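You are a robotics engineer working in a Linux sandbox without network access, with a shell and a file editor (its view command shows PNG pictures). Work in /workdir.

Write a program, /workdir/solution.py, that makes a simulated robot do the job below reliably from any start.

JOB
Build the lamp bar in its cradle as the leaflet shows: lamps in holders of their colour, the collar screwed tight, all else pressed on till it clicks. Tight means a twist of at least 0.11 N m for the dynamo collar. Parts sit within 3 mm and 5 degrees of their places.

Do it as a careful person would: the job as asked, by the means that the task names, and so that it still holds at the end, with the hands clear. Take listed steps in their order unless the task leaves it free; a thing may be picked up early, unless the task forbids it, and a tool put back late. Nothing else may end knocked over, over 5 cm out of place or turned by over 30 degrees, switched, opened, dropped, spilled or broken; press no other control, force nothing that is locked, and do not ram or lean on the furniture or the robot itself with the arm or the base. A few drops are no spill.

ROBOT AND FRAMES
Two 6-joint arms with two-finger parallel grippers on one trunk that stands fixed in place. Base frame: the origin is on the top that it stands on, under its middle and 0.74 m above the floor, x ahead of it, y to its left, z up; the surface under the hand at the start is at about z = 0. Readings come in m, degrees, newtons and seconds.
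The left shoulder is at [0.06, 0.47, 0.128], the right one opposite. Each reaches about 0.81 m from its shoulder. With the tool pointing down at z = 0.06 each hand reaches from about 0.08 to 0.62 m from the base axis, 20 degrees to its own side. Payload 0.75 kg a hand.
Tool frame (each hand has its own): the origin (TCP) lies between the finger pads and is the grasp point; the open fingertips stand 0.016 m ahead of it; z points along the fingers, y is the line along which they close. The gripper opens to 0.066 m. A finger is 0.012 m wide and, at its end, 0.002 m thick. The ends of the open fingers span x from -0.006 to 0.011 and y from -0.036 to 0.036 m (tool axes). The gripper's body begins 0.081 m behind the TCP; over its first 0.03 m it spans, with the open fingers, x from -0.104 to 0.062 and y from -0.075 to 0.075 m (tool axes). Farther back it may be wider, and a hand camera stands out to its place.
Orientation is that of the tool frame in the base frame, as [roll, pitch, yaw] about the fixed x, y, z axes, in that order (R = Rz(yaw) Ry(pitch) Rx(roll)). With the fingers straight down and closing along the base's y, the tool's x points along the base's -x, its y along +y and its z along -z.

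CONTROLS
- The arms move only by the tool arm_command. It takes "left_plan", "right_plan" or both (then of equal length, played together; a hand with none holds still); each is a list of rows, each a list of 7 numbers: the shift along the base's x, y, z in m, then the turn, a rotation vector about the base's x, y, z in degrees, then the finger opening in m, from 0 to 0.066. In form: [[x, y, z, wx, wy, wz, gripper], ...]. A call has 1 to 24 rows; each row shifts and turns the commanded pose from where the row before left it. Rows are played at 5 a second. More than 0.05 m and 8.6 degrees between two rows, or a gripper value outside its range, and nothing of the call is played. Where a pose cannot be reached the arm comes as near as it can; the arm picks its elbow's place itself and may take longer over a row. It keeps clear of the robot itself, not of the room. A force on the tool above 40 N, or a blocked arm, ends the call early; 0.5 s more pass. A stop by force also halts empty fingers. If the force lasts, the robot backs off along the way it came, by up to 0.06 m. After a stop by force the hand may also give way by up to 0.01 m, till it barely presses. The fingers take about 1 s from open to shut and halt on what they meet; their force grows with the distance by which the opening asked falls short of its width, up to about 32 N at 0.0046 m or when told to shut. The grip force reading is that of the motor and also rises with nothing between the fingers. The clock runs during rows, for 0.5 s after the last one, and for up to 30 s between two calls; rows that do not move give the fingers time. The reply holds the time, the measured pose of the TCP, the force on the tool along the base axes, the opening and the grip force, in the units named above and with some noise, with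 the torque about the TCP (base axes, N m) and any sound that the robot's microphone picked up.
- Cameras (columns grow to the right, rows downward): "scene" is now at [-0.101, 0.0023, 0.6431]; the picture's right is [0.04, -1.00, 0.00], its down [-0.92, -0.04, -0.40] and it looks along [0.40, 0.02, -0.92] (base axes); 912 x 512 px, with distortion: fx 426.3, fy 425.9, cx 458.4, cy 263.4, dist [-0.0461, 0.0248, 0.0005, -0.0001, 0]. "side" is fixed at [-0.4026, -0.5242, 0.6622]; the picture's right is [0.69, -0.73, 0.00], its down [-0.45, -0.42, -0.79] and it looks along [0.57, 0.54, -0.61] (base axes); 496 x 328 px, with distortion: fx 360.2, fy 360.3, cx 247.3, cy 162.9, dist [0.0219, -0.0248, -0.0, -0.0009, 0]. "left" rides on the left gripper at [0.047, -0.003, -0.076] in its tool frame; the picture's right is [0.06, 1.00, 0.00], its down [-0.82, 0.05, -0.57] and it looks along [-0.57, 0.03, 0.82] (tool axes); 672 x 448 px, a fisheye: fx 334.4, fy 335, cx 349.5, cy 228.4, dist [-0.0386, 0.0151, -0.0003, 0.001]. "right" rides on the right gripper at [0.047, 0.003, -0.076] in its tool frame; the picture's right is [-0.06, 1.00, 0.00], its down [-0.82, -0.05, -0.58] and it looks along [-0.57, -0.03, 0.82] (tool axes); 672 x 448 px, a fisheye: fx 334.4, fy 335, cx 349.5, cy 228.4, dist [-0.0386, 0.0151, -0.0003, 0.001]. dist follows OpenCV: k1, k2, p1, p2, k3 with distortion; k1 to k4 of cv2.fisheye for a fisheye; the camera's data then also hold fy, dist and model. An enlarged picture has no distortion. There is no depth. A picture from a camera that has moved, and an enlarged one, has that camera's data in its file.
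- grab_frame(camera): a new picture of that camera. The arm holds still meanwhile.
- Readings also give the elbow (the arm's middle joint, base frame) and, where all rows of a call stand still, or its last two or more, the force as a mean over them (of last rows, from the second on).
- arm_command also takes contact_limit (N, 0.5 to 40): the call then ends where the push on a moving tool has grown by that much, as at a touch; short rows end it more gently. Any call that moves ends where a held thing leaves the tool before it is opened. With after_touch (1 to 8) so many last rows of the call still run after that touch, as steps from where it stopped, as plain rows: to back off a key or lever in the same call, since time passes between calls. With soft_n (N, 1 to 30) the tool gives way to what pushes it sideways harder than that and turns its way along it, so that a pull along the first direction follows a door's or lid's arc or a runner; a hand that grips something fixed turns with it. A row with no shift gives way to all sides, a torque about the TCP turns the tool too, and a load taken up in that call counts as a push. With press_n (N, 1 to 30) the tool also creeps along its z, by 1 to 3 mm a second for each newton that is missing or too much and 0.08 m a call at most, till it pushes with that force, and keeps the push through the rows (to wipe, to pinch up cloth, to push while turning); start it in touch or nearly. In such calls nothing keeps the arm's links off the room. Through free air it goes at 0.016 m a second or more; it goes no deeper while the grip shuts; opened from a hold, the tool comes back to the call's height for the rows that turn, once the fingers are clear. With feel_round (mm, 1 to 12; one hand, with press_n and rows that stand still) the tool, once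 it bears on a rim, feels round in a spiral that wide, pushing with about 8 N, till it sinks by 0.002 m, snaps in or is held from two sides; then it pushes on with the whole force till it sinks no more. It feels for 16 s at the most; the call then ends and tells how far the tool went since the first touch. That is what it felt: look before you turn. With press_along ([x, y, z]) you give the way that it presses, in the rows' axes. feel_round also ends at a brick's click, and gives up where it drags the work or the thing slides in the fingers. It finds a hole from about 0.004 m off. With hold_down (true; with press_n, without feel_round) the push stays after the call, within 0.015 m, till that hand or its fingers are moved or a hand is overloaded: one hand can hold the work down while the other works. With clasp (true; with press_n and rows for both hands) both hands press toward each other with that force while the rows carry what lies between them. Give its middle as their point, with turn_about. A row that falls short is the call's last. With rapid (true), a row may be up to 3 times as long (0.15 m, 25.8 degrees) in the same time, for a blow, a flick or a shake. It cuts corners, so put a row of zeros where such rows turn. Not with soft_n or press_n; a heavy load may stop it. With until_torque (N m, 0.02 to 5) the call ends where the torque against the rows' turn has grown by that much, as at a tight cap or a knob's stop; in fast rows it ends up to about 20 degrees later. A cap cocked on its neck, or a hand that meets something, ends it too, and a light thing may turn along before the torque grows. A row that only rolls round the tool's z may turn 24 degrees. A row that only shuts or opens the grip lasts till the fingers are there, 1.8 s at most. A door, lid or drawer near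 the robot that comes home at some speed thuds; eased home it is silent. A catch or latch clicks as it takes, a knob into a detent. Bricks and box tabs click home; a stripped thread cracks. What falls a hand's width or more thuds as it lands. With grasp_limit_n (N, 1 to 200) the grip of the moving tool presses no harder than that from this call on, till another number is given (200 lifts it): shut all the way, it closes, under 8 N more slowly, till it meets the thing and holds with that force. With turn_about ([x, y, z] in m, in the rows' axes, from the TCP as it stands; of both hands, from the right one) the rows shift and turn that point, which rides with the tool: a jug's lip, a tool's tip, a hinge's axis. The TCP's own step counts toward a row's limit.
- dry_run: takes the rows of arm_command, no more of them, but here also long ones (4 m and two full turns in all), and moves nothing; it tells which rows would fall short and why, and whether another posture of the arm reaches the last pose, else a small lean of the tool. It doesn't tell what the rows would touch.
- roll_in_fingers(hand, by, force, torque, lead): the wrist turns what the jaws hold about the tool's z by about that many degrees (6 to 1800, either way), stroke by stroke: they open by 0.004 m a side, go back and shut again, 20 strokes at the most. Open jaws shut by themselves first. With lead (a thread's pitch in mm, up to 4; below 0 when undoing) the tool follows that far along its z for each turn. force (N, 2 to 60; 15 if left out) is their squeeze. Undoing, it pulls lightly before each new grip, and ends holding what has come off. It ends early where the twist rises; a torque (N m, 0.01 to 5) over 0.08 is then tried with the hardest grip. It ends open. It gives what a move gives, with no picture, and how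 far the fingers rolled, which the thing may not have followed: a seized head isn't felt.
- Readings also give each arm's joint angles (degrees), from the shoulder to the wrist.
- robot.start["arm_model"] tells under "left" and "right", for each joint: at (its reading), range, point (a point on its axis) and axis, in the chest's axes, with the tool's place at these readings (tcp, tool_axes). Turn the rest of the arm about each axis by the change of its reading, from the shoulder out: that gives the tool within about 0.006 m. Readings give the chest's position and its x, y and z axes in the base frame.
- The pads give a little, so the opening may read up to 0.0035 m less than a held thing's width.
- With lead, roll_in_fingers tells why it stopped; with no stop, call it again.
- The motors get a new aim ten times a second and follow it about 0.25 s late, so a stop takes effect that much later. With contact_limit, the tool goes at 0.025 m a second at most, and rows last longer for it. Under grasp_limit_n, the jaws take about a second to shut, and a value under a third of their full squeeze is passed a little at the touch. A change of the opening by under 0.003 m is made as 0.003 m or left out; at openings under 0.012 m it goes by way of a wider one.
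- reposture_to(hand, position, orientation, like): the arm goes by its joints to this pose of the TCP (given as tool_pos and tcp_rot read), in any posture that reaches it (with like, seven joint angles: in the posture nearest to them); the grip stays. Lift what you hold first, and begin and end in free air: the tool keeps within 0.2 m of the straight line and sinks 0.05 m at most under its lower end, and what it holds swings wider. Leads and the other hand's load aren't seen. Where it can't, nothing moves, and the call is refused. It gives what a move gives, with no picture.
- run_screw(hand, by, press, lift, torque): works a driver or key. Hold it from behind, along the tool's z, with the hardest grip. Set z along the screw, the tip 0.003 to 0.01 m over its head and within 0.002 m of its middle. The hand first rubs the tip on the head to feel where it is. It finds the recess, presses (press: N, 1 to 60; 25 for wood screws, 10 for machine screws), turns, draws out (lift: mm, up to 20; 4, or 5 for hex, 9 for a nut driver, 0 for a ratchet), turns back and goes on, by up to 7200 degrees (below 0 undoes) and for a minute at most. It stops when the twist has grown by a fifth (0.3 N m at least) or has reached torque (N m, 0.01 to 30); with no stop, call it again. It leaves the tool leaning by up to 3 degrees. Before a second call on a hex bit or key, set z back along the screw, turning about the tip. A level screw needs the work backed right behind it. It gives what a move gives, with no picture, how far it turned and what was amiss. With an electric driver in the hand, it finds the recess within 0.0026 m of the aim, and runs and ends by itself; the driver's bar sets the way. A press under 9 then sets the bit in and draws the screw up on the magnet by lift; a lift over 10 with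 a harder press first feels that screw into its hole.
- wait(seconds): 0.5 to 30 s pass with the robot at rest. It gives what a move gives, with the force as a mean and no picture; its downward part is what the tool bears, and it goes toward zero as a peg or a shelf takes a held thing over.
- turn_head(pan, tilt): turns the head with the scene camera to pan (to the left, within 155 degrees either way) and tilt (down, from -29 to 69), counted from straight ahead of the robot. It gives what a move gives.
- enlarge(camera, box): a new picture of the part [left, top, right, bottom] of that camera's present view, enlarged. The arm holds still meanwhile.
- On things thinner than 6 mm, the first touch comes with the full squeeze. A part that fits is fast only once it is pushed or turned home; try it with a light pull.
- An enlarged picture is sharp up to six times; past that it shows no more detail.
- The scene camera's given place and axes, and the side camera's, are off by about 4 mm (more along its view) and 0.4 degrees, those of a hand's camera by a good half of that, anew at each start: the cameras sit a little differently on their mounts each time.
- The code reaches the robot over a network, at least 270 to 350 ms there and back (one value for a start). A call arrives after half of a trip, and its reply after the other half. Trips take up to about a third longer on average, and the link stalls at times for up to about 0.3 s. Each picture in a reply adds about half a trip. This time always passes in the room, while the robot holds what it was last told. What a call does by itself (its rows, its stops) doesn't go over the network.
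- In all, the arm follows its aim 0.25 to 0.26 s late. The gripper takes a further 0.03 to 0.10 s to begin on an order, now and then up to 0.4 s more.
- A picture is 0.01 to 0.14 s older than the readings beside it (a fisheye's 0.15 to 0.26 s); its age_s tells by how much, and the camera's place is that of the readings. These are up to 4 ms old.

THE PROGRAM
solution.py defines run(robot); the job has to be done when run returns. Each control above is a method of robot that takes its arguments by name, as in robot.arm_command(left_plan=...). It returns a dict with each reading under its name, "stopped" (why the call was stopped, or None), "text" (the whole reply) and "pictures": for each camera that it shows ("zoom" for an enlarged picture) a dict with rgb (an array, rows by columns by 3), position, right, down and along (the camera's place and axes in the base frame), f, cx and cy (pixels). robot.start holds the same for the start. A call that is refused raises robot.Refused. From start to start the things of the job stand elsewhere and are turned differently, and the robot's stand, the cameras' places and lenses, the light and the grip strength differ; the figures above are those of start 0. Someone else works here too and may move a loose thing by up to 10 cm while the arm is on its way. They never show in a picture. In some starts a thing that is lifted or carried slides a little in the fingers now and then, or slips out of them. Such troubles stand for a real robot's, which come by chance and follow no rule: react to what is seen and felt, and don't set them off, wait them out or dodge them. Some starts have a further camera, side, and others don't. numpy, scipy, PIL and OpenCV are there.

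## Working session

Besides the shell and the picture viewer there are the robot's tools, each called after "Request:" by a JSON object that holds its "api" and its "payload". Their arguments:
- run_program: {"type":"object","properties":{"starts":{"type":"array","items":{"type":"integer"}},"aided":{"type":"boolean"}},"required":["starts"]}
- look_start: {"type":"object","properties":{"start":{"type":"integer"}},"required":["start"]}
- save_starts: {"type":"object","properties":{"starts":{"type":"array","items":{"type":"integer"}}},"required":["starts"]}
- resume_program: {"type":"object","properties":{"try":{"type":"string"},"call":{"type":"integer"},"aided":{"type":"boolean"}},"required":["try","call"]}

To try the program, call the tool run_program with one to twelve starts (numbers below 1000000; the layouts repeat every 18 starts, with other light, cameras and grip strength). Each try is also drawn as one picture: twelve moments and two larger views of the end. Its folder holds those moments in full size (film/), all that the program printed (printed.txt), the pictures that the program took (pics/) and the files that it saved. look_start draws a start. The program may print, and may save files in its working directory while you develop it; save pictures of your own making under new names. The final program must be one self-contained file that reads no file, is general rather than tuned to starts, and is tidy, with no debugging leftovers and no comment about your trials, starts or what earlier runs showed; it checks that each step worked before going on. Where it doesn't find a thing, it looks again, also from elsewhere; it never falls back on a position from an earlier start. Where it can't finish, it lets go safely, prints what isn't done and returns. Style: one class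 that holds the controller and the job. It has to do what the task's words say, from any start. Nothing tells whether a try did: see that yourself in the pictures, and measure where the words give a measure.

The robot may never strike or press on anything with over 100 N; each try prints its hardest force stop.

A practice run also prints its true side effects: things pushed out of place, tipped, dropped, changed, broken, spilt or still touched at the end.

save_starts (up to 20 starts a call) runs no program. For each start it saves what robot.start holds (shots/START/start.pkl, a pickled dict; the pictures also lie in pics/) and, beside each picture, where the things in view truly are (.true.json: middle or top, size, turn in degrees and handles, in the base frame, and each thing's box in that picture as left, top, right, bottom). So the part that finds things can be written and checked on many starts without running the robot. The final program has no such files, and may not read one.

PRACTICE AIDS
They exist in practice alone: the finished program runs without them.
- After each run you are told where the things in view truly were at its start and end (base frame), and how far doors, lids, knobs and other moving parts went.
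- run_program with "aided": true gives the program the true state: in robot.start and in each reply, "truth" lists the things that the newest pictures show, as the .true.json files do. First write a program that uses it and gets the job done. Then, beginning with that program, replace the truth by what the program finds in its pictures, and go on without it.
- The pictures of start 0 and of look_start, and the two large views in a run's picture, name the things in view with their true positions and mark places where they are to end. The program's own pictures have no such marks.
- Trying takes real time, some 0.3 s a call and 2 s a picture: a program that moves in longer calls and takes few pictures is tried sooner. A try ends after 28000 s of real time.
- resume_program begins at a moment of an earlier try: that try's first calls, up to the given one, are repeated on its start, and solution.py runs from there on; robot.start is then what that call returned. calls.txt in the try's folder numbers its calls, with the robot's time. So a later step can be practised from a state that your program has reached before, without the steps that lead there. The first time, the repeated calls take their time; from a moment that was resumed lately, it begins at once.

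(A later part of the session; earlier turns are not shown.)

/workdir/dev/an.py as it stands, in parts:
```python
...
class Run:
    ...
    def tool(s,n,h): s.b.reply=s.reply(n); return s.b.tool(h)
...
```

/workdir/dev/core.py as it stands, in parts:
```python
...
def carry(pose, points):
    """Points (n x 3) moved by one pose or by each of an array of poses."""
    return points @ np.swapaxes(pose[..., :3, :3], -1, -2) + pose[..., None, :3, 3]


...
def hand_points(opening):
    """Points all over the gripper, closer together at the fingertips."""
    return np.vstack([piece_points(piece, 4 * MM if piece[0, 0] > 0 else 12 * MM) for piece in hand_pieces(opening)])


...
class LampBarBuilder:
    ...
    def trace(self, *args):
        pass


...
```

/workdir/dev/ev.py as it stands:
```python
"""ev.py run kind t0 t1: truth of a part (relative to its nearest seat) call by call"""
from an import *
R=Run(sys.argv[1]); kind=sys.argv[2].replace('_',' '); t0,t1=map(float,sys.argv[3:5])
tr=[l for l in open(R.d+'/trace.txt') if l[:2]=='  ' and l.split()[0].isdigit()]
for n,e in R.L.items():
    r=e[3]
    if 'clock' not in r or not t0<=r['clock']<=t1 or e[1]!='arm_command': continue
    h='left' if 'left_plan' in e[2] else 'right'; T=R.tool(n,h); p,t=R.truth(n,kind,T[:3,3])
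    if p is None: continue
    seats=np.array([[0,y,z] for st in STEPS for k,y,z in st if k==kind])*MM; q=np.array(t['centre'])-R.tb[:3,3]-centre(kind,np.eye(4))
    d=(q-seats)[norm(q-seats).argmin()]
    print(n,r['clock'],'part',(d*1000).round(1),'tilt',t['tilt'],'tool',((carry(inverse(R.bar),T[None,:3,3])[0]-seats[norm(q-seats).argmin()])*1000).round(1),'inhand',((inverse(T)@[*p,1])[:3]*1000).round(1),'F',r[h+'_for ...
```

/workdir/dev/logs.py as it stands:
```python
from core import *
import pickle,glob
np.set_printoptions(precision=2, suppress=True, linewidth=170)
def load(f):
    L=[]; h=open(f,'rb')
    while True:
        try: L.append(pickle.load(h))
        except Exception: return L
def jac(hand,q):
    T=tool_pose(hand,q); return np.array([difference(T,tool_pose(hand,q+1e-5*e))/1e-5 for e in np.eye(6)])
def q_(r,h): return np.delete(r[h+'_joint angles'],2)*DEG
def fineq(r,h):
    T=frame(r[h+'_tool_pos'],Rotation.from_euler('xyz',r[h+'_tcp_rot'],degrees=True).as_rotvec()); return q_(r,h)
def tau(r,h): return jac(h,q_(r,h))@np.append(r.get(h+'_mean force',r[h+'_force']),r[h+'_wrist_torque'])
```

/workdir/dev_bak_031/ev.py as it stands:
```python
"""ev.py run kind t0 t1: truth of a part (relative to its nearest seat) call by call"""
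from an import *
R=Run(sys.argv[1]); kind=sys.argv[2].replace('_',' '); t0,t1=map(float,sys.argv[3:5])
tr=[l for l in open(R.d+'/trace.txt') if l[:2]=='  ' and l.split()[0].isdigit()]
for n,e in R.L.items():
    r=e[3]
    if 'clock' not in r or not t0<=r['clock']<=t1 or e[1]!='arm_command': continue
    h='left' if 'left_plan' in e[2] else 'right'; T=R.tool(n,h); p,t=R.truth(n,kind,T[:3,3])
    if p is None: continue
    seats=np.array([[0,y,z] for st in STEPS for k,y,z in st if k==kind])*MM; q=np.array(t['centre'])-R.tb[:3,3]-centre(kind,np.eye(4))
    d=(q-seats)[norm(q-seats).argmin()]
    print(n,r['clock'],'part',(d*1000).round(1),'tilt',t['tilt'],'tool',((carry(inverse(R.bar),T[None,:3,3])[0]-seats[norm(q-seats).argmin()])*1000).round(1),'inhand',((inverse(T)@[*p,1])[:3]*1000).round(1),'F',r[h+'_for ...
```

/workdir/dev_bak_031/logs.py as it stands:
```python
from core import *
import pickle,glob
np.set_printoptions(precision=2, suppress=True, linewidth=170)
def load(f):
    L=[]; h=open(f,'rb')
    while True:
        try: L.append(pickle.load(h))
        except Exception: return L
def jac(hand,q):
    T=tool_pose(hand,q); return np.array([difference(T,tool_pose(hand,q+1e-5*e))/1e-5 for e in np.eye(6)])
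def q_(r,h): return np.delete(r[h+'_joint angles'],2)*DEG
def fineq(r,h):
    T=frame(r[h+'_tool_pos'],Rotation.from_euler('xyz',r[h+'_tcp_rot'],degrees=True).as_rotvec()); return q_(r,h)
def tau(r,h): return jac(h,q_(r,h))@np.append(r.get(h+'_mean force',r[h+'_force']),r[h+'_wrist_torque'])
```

View /tmp/m1.png

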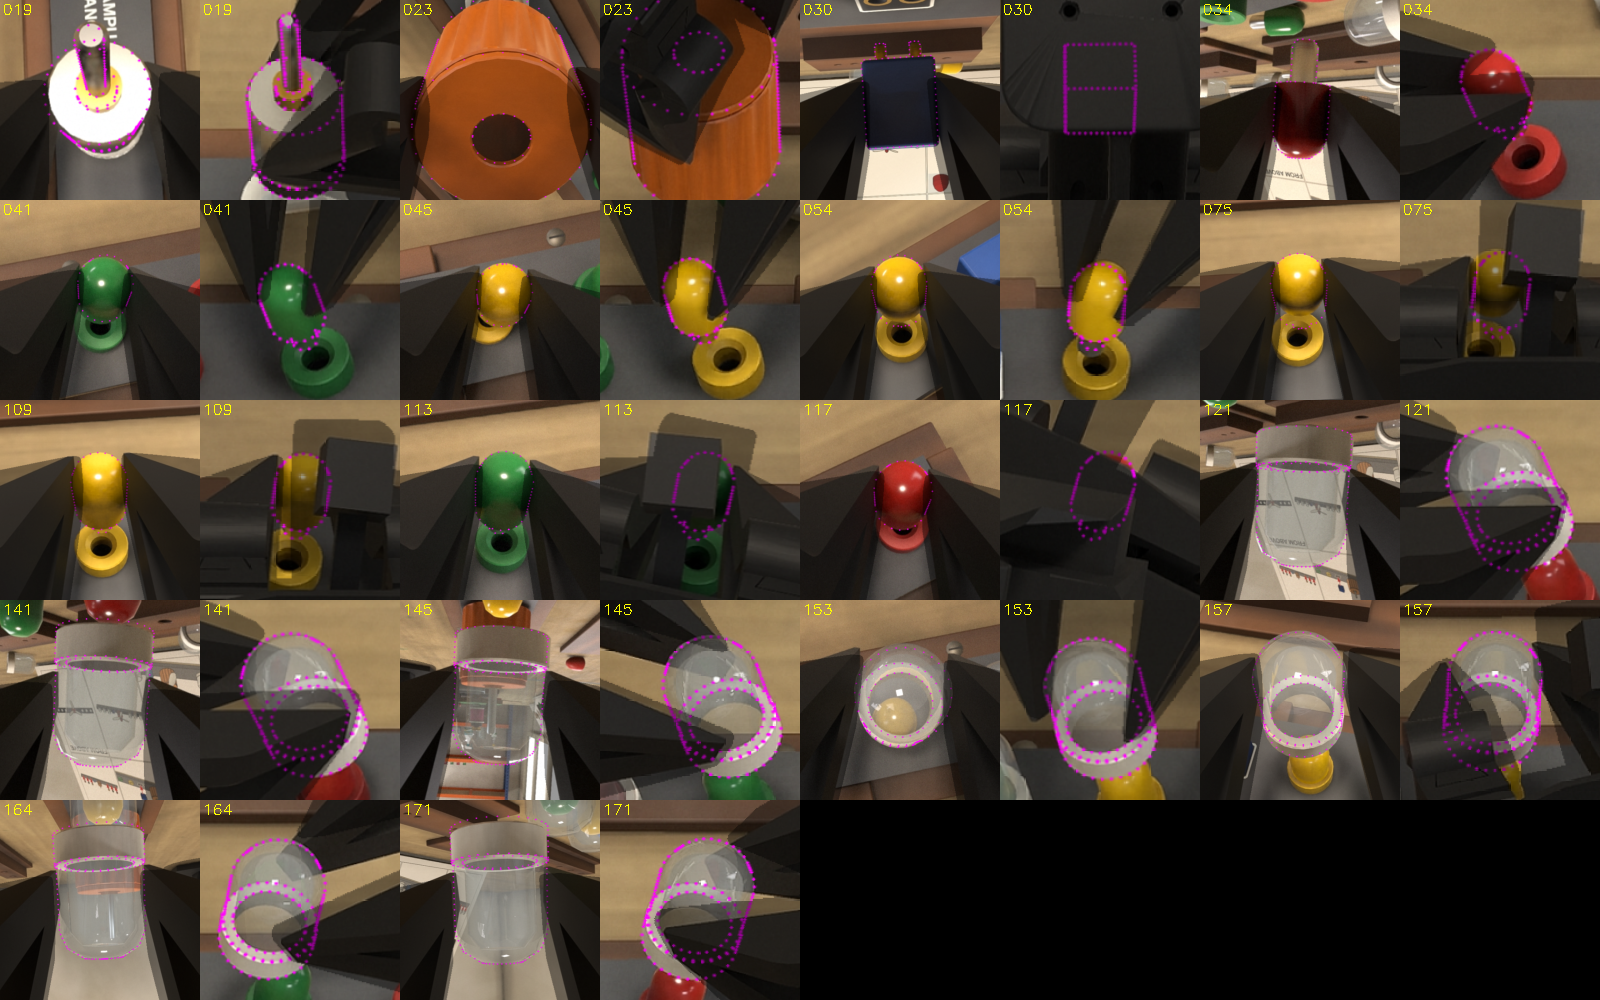

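View /tmp/m4.png

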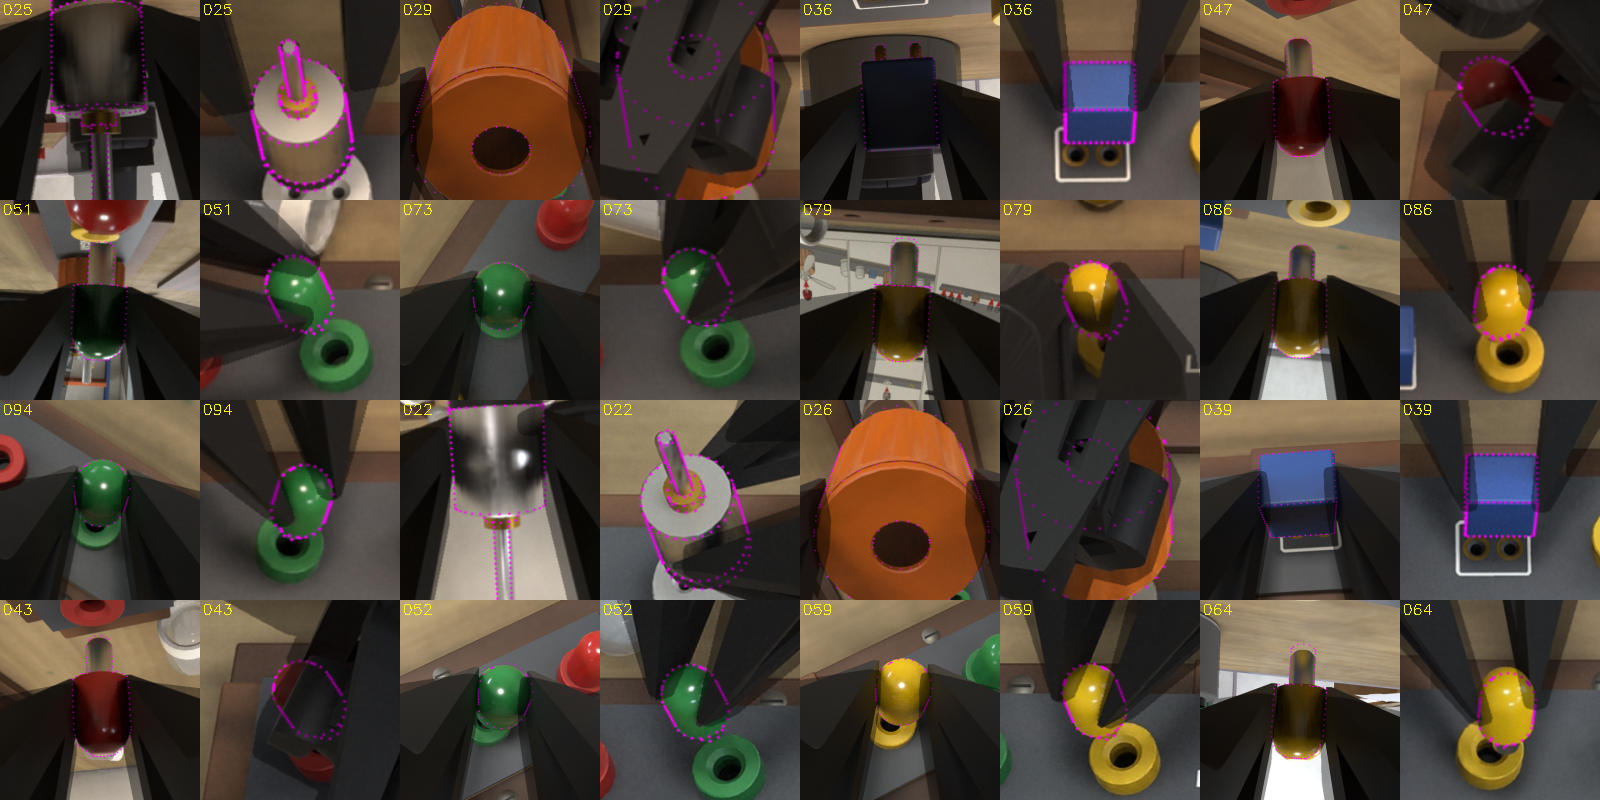

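```bash
cd /workdir/runs; python - <<'EOF'
import re
for d in ['031_start0','031_start1','031_start4']:
    kind=None; cur=None
    for l in open(d+'/trace.txt'):
        w=l.split()
        if len(w)>2 and w[1]=='==': kind=' '.join(w[2:4])[:10]+' '+l[l.index('lean'):].split(' F')[0][:16]
        if len(w)>2 and w[1]=='try':
            if cur: print(cur)
            cur=f'{d[-1]} {w[0]:>4} {kind:28s}'; first=w[2:4]==['0','0']
            if not first: cur=None
        elif cur and len(w)>2 and w[1]=='bear':
            v=[float(x) for x in re.findall(r'-?\d+\.?\d*',l[l.index('['):l.index(']')])]
            cur+=' %s:%.1f(%.1f)'%(w[2],float(w[3]),(v[0]**2+v[1]**2)**.5)+('S' if 'snap' in l else '')
        elif cur and (w[0][0]=='#' or w[1] in('seated','rolled')): print(cur[:260]); cur=None
EOF
```

```text
0  206 dynamo [ lean 60 cam side    2:39.8(1.1) 2:34.1(0.2) 2:33.2(0.6) 5:33.0(0.8) 9:32.9(0.7) 14:32.7(0.6) 19:31.6(0.3)S
0  242 collar [ lean 0 cam top      2:37.2(0.6) 2:32.2(1.5) 2:29.3(1.8) 2:29.2(1.7) 4:29.1(1.5)
0  717 blinker [ lean 52 cam top    2:24.9(0.2) 2:22.2(0.2) 2:22.2(0.3) 5:22.1(0.5) 9:21.9(0.6) 14:20.8(0.5)S
0  755 red lamp lean 45 cam side    2:37.6(1.0) 2:37.7(1.9) 5:36.3(1.7) 9:35.6(1.4)
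0  856 green lamp lean 45 cam top   2:37.9(0.7) 2:36.3(0.8) 5:31.8(0.5)S
0  926 yellow lam lean 45 cam top   2:39.5(1.3) 2:36.4(0.8) 2:35.5(0.8) 5:34.8(0.8) 9:30.8(1.0)S
0  968 yellow lam lean 60 cam side  2:38.4(1.8) 2:38.5(1.7) 5:38.3(1.7) 9:38.3(1.6)
1  168 dynamo [ lean 40 cam top     2:41.0(0.9) 2:39.3(1.1) 5:34.7(1.0) 5:34.4(1.6) 9:34.2(1.7) 14:33.4(1.6)S
1  203 collar [ lean 0 cam top      2:30.2(1.5) 2:30.2(1.3) 4:30.3(1.1)
1  558 blinker [1 lean 60 cam side  2:26.4(0.4) 2:26.5(0.5) 5:26.4(0.6) 9:22.6(1.3)S
1  594 red lamp lean 60 cam side    2:37.7(0.6) 2:35.0(0.5) 2:33.3(1.2) 5:30.6(1.2)S
1  665 green lamp lean 45 cam top   2:39.0(0.7) 2:37.2(0.3) 5:35.4(0.5) 9:30.7(0.5)S
1  703 yellow lam lean 40 cam top   2:37.9(0.4) 2:35.9(0.4) 5:33.7(0.6) 5:33.3(0.6) 9:29.8(0.5)S
1  768 yellow lam lean 40 cam top   2:42.8(0.4) 5:42.7(0.3) 9:42.7(0.3)
1  883 yellow lam lean 40 cam top   2:43.6(1.3) 5:43.6(1.3) 9:43.7(1.2)
1 1210 yellow lam lean 60 cam top   2:38.3(0.8) 2:35.1(0.6) 2:34.2(0.6) 5:33.6(0.4) 9:29.5(0.5)S
1 1249 green lamp lean 60 cam top   2:37.1(0.9) 2:36.0(1.0) 5:32.9(0.1) 5:32.2(0.4) 9:30.8(0.3) 14:26.4(0.3)S
1 1292 red lamp lean 45 cam top     2:37.8(0.4) 2:36.6(0.6) 5:34.7(0.9) 9:32.8(0.8) 14:29.1(0.4)S
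1 1330 lens [341. lean 60 cam side  2:46.6(2.1) 2:40.1(2.1) 2:33.5(1.5) 2:30.8(0.2) 2:29.9(1.1) 5:29.6(1.6) 9:29.4(1.7)
1 1494 lens [222. lean 60 cam side  2:48.1(3.6) 2:40.6(1.5) 2:31.9(2.6) 2:23.5(2.4) 2:21.9(0.9)S
1 1529 lens [153. lean 60 cam side  2:47.7(1.3) 2:44.5(0.6) 2:38.7(2.0) 2:33.1(2.3) 2:31.2(1.7) 5:30.7(1.0) 9:30.2(0.8)
1 1604 lens [469. lean 40 cam top   2:47.0(0.9) 2:41.6(1.1) 2:36.4(1.0) 2:33.9(1.5) 2:28.3(0.8) 2:23.1(0.8) 2:23.0(0.7) 5:22.9(0.7) 9:22.7(0.6) 14:21.8(0.7)S
1 1644 lens [490. lean 60 cam top   2:48.2(1.9) 2:40.8(2.1) 2:33.1(1.1) 2:32.7(0.8) 5:26.9(1.2) 5:26.6(1.3) 9:26.5(1.3) 14:25.9(1.4)S
1 1706 lens [ lean 60 cam side      2:49.6(0.4) 2:49.4(1.2) 5:48.3(0.8) 9:34.6(5.2) 9:26.7(4.0) 9:25.8(2.7) 14:24.1(2.5) 19:21.3(2.9)S
1 1783 lens [156. lean 60 cam side  2:48.2(3.0) 2:41.1(2.0) 2:34.7(1.9) 2:27.5(1.3) 2:23.2(0.4) 2:23.0(0.3) 5:23.0(0.1) 9:22.3(0.4)S
1 1823 propeller  lean 45 cam top   2:92.0(0.2) 2:84.9(0.3) 2:78.5(0.4) 2:71.4(0.4) 2:68.2(1.1) 2:67.9(0.9) 5:68.0(0.7) 9:67.8(0.5) 14:67.8(0.7) 19:67.8(0.6) 25:67.7(0.7) 30:66.1(0.9)S
1 1872 cap [ lean 60 cam side       2:89.4(2.1) 2:86.0(1.3) 2:86.0(1.2) 5:85.8(1.1) 9:85.6(1.3) 14:84.9(1.4)S
4  212 dynamo [ lean 45 cam side    2:40.5(0.9) 2:35.4(1.3) 2:34.7(1.6) 5:34.3(1.7) 9:33.3(2.1)S
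4  247 collar [ lean 0 cam side     2:35.8(2.1) 2:29.4(1.6) 2:29.3(1.4) 4:29.1(1.3)
4  556 blinker [ lean 60 cam side   2:25.8(0.5) 2:23.1(0.3) 2:23.1(0.2) 5:23.0(0.3) 9:22.9(0.3) 14:21.9(0.4)S
4  676 red lamp lean 52 cam side    2:37.0(0.7) 2:35.5(1.2) 5:33.2(1.0) 5:32.7(1.1) 9:31.4(0.9) 14:28.3(0.9)S
4  712 green lamp lean 60 cam side  2:39.8(0.6) 2:37.9(1.5) 5:37.7(2.2) 9:35.8(1.9) 14:35.5(1.9) 19:35.0(2.0) 25:34.0(1.7) 30:30.9(1.0) 30:31.0(1.0) 25:30.8(1.4) 25:30.8(1.3) 25:30.7(1.1) 25:30.7(0.8) 25:30.7(1.1) 25:30.7(1.2)
4  921 green lamp lean 40 cam top   2:37.3(1.0) 2:33.3(0.6) 2:30.5(0.9) 2:29.7(1.0) 5:29.5(1.0) 9:26.3(1.1)S
4  958 yellow lam lean 60 cam side  2:39.1(1.6) 2:36.5(1.5) 2:35.6(1.2) 5:35.0(1.4) 9:34.5(1.3) 14:33.8(1.4) 19:30.4(1.1)S
4 1029 yellow lam lean 45 cam side  2:39.6(0.6) 2:39.6(0.6) 5:39.6(0.5) 9:39.5(0.6)
4 1092 green lamp lean 45 cam top   2:37.3(0.1) 2:37.0(0.0) 5:35.7(0.4) 9:34.0(0.2) 14:29.5(0.2)S
```

```bash
cd /workdir/dev; export OMP_NUM_THREADS=1 OPENBLAS_NUM_THREADS=1; python ev.py 031_start1 yellow_lamp 752 766 | cut -c1-200; echo; python ev.py 031_start0 yellow_lamp 950 968 | cut -c1-200; echo;  python ev.py 031_start4 yellow_lamp 940 956 | cut -c1-200; python - <<'EOF'
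from an import *
R=Run('031_start1')
for n,e in R.L.items():
    r=e[3]
    if 'clock' in r and 755<r['clock']<766 and e[1]=='arm_command':
        T=R.tool(n,'right'); print(n,r['clock'],'toolz tilt',np.arccos(-T[2,2])/DEG, [t for t in r['truth'] if t['name']=='yellow lamp'][-1:], len(e[2]['right_plan']))
EOF
```

```text
287 754.9 part [-113.   -50.4  -26.8] tilt 90 tool [-117.3  -62.4    0.2] inhand [ 9.5 -0.6 24.4] F [0.5, 0.1, 2.1] w 29.9  
288 756.2 part [-113.   -50.4  -26.8] tilt 90 tool [-116.8  -63.3  -12.2] inhand [-0.5  0.2 17.1] F [0.7, -0.6, 4.2] w 29.9  
289 757.3 part [-113.   -50.4  -26.8] tilt 90 tool [-116.5  -63.4  -12.3] inhand [-0.5  0.6 17. ] F [1.1, 0.0, 0.3] w 29.9  
290 758.6 part [-112.   -50.4  -26.8] tilt 90 tool [-117.5  -62.8  -12.2] inhand [-0.5 -1.6 17.2] F [-0.9, -0.4, 0.5] w 12.8  
291 759.8 part [-112.   -52.4    7.2] tilt 90 tool [-118.5  -64.4   21.9] inhand [-0.3 -2.7 17.1] F [-0.4, -1.2, -3.7] w 12.8  
292 764.7 part [ 2.  -1.4 22.2] tilt 2 tool [11.6 -3.6 40.2] inhand [-1.2 -0.4 17. ] F [0.4, 0.9, 1.8] w 12.8  

361 954.2 part [135.  199.7 -20.8] tilt 90 tool [137.1 213.9   8.2] inhand [-8.  -0.3 27.7] F [1.5, 0.0, 2.3] w 21.8  
362 955.4 part [135.  199.7 -20.8] tilt 90 tool [132.1 212.   -4.7] inhand [ 1.1 -2.1 17.3] F [1.4, 1.0, 2.0] w 21.8  
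363 956.5 part [135.  199.7 -20.8] tilt 90 tool [131.4 212.6  -5.5] inhand [ 2.3 -2.4 17.2] F [-1.9, 0.1, -1.3] w 21.8  
364 957.7 part [133.  198.7 -19.8] tilt 90 tool [131.4 212.3  -5.1] inhand [ 2.3 -0.2 17.2] F [-1.2, -0.1, 0.2] w 12.9  
365 958.9 part [142.  201.7  11.2] tilt 90 tool [140.1 215.2  26.3] inhand [ 2.3 -0.6 17.4] F [-1.2, -1.6, -3.6] w 12.9  
366 964.7 part [119.  -61.3 131.2] tilt 53 tool [128.6 -53.4 146.2] inhand [ 1.3  1.5 16.5] F [-4.0, 4.2, -0.7] w 12.9  

434 942.1 part [199.   62.9 -26.8] tilt 90 tool [192.4  53.    0.6] inhand [-1.6 -1.5 26.2] F [0.5, 0.5, 1.4] w 21.7  
435 943.3 part [199.   62.9 -26.8] tilt 90 tool [192.8  52.1 -11. ] inhand [ 4.7 -2.4 16.4] F [0.1, -1.2, 2.1] w 21.7  
436 944.4 part [199.   62.9 -26.8] tilt 90 tool [193.   51.4 -11.5] inhand [ 5.3 -3.  16.1] F [0.8, -2.8, -0.9] w 21.7  
437 945.8 part [201.   60.9 -26.8] tilt 90 tool [193.1  51.4 -11.5] inhand [ 5.1 -0.3 16. ] F [1.9, -2.7, -0.6] w 12.7  
438 947.1 part [202.   58.9   9.2] tilt 90 tool [193.2  49.7  24.6] inhand [ 5.4  0.6 16.2] F [0.0, -0.7, -3.9] w 12.7  
439 952.9 part [ 26.   45.9 139.2] tilt 11 tool [ 14.8  54.2 153. ] inhand [ 3.8 -0.6 16.6] F [-0.1, -5.2, -1.2] w 12.7  
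440 954.9 part [-3.   1.9 22.2] tilt 2 tool [-13.1   2.9  38.9] inhand [ 5.8 -0.9 15.2] F [-0.8, -0.3, 1.6] w 12.7  
288 756.2 toolz tilt 50.02426857787836 [{'name': 'yellow lamp', 'centre': [0.157, -0.099, 0.007], 'size': [0.014, 0.014, 0.03], 'yaw': -16.0, 'tilt': 90, 'foot_top_z': [-0.002, 0.016]}] 2
289 757.3 toolz tilt 50.125553495877185 [{'name': 'yellow lamp', 'centre': [0.157, -0.099, 0.007], 'size': [0.014, 0.014, 0.03], 'yaw': -16.0, 'tilt': 90, 'foot_top_z': [-0.002, 0.016]}] 1
290 758.6 toolz tilt 50.15267086357363 [{'name': 'yellow lamp', 'centre': [0.158, -0.099, 0.007], 'size': [0.014, 0.014, 0.03], 'yaw': -20.0, 'tilt': 90, 'foot_top_z': [-0.002, 0.016]}] 1
291 759.8 toolz tilt 50.05731808423433 [{'name': 'yellow lamp', 'centre': [0.158, -0.101, 0.041], 'size': [0.014, 0.014, 0.03], 'yaw': -19.0, 'tilt': 90, 'foot_top_z': [0.032, 0.05]}] 2
292 764.7 toolz tilt 39.184158379040426 [{'name': 'yellow lamp', 'centre': [0.272, -0.05, 0.056], 'size': [0.014, 0.014, 0.03], 'yaw': -27.0, 'tilt': 2, 'foot_top_z': [0.041, 0.071]}] 18
```

```bash
cd /workdir/dev; export OMP_NUM_THREADS=1 OPENBLAS_NUM_THREADS=1; python - <<'EOF'
from an import *
rows=[]
for d in ['031_start0','031_start1','031_start4']:
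    R=Run(d); tr=[l.split() for l in open(R.d+'/trace.txt')]
    for w in tr:
        if len(w)>2 and w[1]=='down':
            t=int(w[0]); c=[(abs(e[3]['clock']-t),n) for n,e in R.L.items() if e[1]=='arm_command']; n=min(c)[1]
            best=None
            for m in (n-1,n,n+1):
                e=R.L[m]
                if e[1]!='arm_command': continue
                h='left' if 'left_plan' in e[2] else 'right'
                if best is None or e[3][h+'_force'][2]>best[0]: best=(e[3][h+'_force'][2],m,h)
            F,m,h=best; T=R.tool(m,h); P=hand_points(0.03); z=carry(T,P)[:,2]; i=z.argmin()
            rows.append((np.arcsin(-T[2,0])/DEG,F,z[i]*1000,P[i]*1000,T[:2,3]*1000,d[-1],h[0]))
for r in sorted(rows,key=lambda r:r[0]): print('%5.0f F %4.1f low %5.1f'%r[:3],r[3].round(),r[4].round(),r[5],r[6])
EOF
```

```text
  -45 F  2.4 low   2.6 [ -5. -17.  16.] [ 99. 105.] 4 l
  -45 F  1.9 low  10.0 [ -5. -17.  16.] [ 295. -376.] 1 r
  -45 F  2.7 low  -0.6 [-5. 17. 16.] [373. -27.] 0 r
  -45 F  2.8 low   4.1 [ -5. -17.  16.] [ 55. -95.] 4 r
  -43 F  2.6 low   3.2 [-5. 17. 16.] [ 235. -132.] 0 r
  -41 F  2.3 low  18.9 [ -5. -17.  16.] [314. 333.] 0 l
  -38 F  2.2 low   1.2 [ -5. -17.  16.] [  57. -107.] 4 r
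  -31 F  1.9 low  15.2 [ -5. -17.  16.] [ 382. -233.] 1 r
  -30 F  2.8 low  16.2 [ -5. -17.  16.] [  56. -109.] 4 r
  -30 F  3.1 low   6.7 [ -5. -17.  16.] [160.  94.] 1 l
  -30 F  2.1 low   2.5 [-5. 17. 16.] [363. 178.] 4 l
  -30 F  2.8 low   4.6 [-5. 17. 16.] [227. 402.] 1 l
  -30 F  1.8 low  18.8 [-5. 17. 16.] [345. 174.] 1 l
  -30 F  2.9 low  14.4 [-5. 17. 16.] [465.  17.] 1 r
  -30 F  2.1 low  14.0 [ -5. -17.  16.] [ 155. -108.] 1 r
  -30 F  2.7 low  16.4 [-5. 17. 16.] [139. 274.] 4 l
  -30 F  2.0 low  15.5 [-5. 17. 16.] [163.  92.] 1 r
  -30 F  1.8 low  15.5 [ -5. -17.  16.] [352. 382.] 1 l
  -30 F  2.0 low  20.0 [ -5. -17.  16.] [165. -93.] 1 r
  -24 F  2.4 low  19.3 [-5. 17. 16.] [ 296. -330.] 0 r
  -15 F  2.3 low   2.6 [ -5. -17.  16.] [386. 217.] 0 l
  -10 F  2.6 low   8.6 [-5. 17. 16.] [234. 139.] 4 l
   -0 F  2.1 low  41.1 [ -5. -17.  16.] [ 327. -234.] 0 r
   -0 F  1.8 low  16.0 [-5. 17. 16.] [67. 77.] 4 l
   -0 F  4.0 low  26.8 [ -5. -17.  16.] [ 508. -209.] 1 r
   -0 F  4.2 low   0.9 [-5. 17. 16.] [385. 119.] 4 l
    0 F  1.6 low   3.7 [ 6. 17. 16.] [ 372. -394.] 1 r
    0 F  2.5 low  15.3 [ 6. 17. 16.] [ 227. -378.] 4 r
    0 F  4.5 low   0.8 [ 6. 17. 16.] [361. -64.] 4 r
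    1 F  1.7 low   1.5 [ 6. 17. 16.] [240.  -9.] 0 r
    2 F  2.4 low  22.4 [ 6. 17. 16.] [ 342. -134.] 4 r
    3 F  2.8 low  14.5 [ 6. 17. 16.] [433. 139.] 1 l
    4 F  1.9 low   0.8 [  6. -17.  16.] [231. -40.] 4 r
   15 F  1.8 low  21.8 [ 6. 17. 16.] [ 473. -125.] 1 r
   30 F  1.7 low  12.1 [  6. -17.  16.] [162.  83.] 1 r
   30 F  9.8 low   3.3 [  6. -17.  16.] [494. 176.] 1 l
   30 F  4.3 low   3.5 [ 6. 17. 16.] [383.  34.] 0 l
   30 F  2.3 low   1.3 [ 6. 17. 16.] [ 164. -107.] 1 l
   30 F  1.7 low   7.2 [  6. -17.  16.] [480. -45.] 1 r
   30 F  7.7 low   2.2 [  6. -17.  16.] [343. 129.] 1 l
   38 F  9.2 low   0.9 [  6. -17.  16.] [ 73. -93.] 0 r
   45 F 11.0 low   2.5 [ 6. 17. 16.] [247. 286.] 1 l
   45 F  4.2 low   0.1 [  6. -17.  16.] [  2. 123.] 4 l
   45 F  5.8 low   1.5 [  6. -17.  16.] [ 60. 191.] 0 l
   45 F 12.3 low   1.7 [  6. -17.  16.] [ 53. 111.] 0 l
   45 F  6.3 low   1.6 [ 6. 17. 16.] [159. 112.] 1 l
   50 F  8.9 low   3.3 [ 6. 17. 16.] [299. 308.] 1 l
   50 F  4.2 low   2.7 [  6. -17.  16.] [ 159. -111.] 1 r
   50 F  6.5 low   2.4 [  6. -17.  16.] [ 155. -115.] 1 r
   50 F  5.2 low   3.3 [ 6. 17. 16.] [ 317. -229.] 1 r
   50 F  2.3 low  19.3 [  6. -17.  16.] [455. 446.] 1 l
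   50 F 14.4 low   3.3 [ 6. 17. 16.] [391. 334.] 4 l
```

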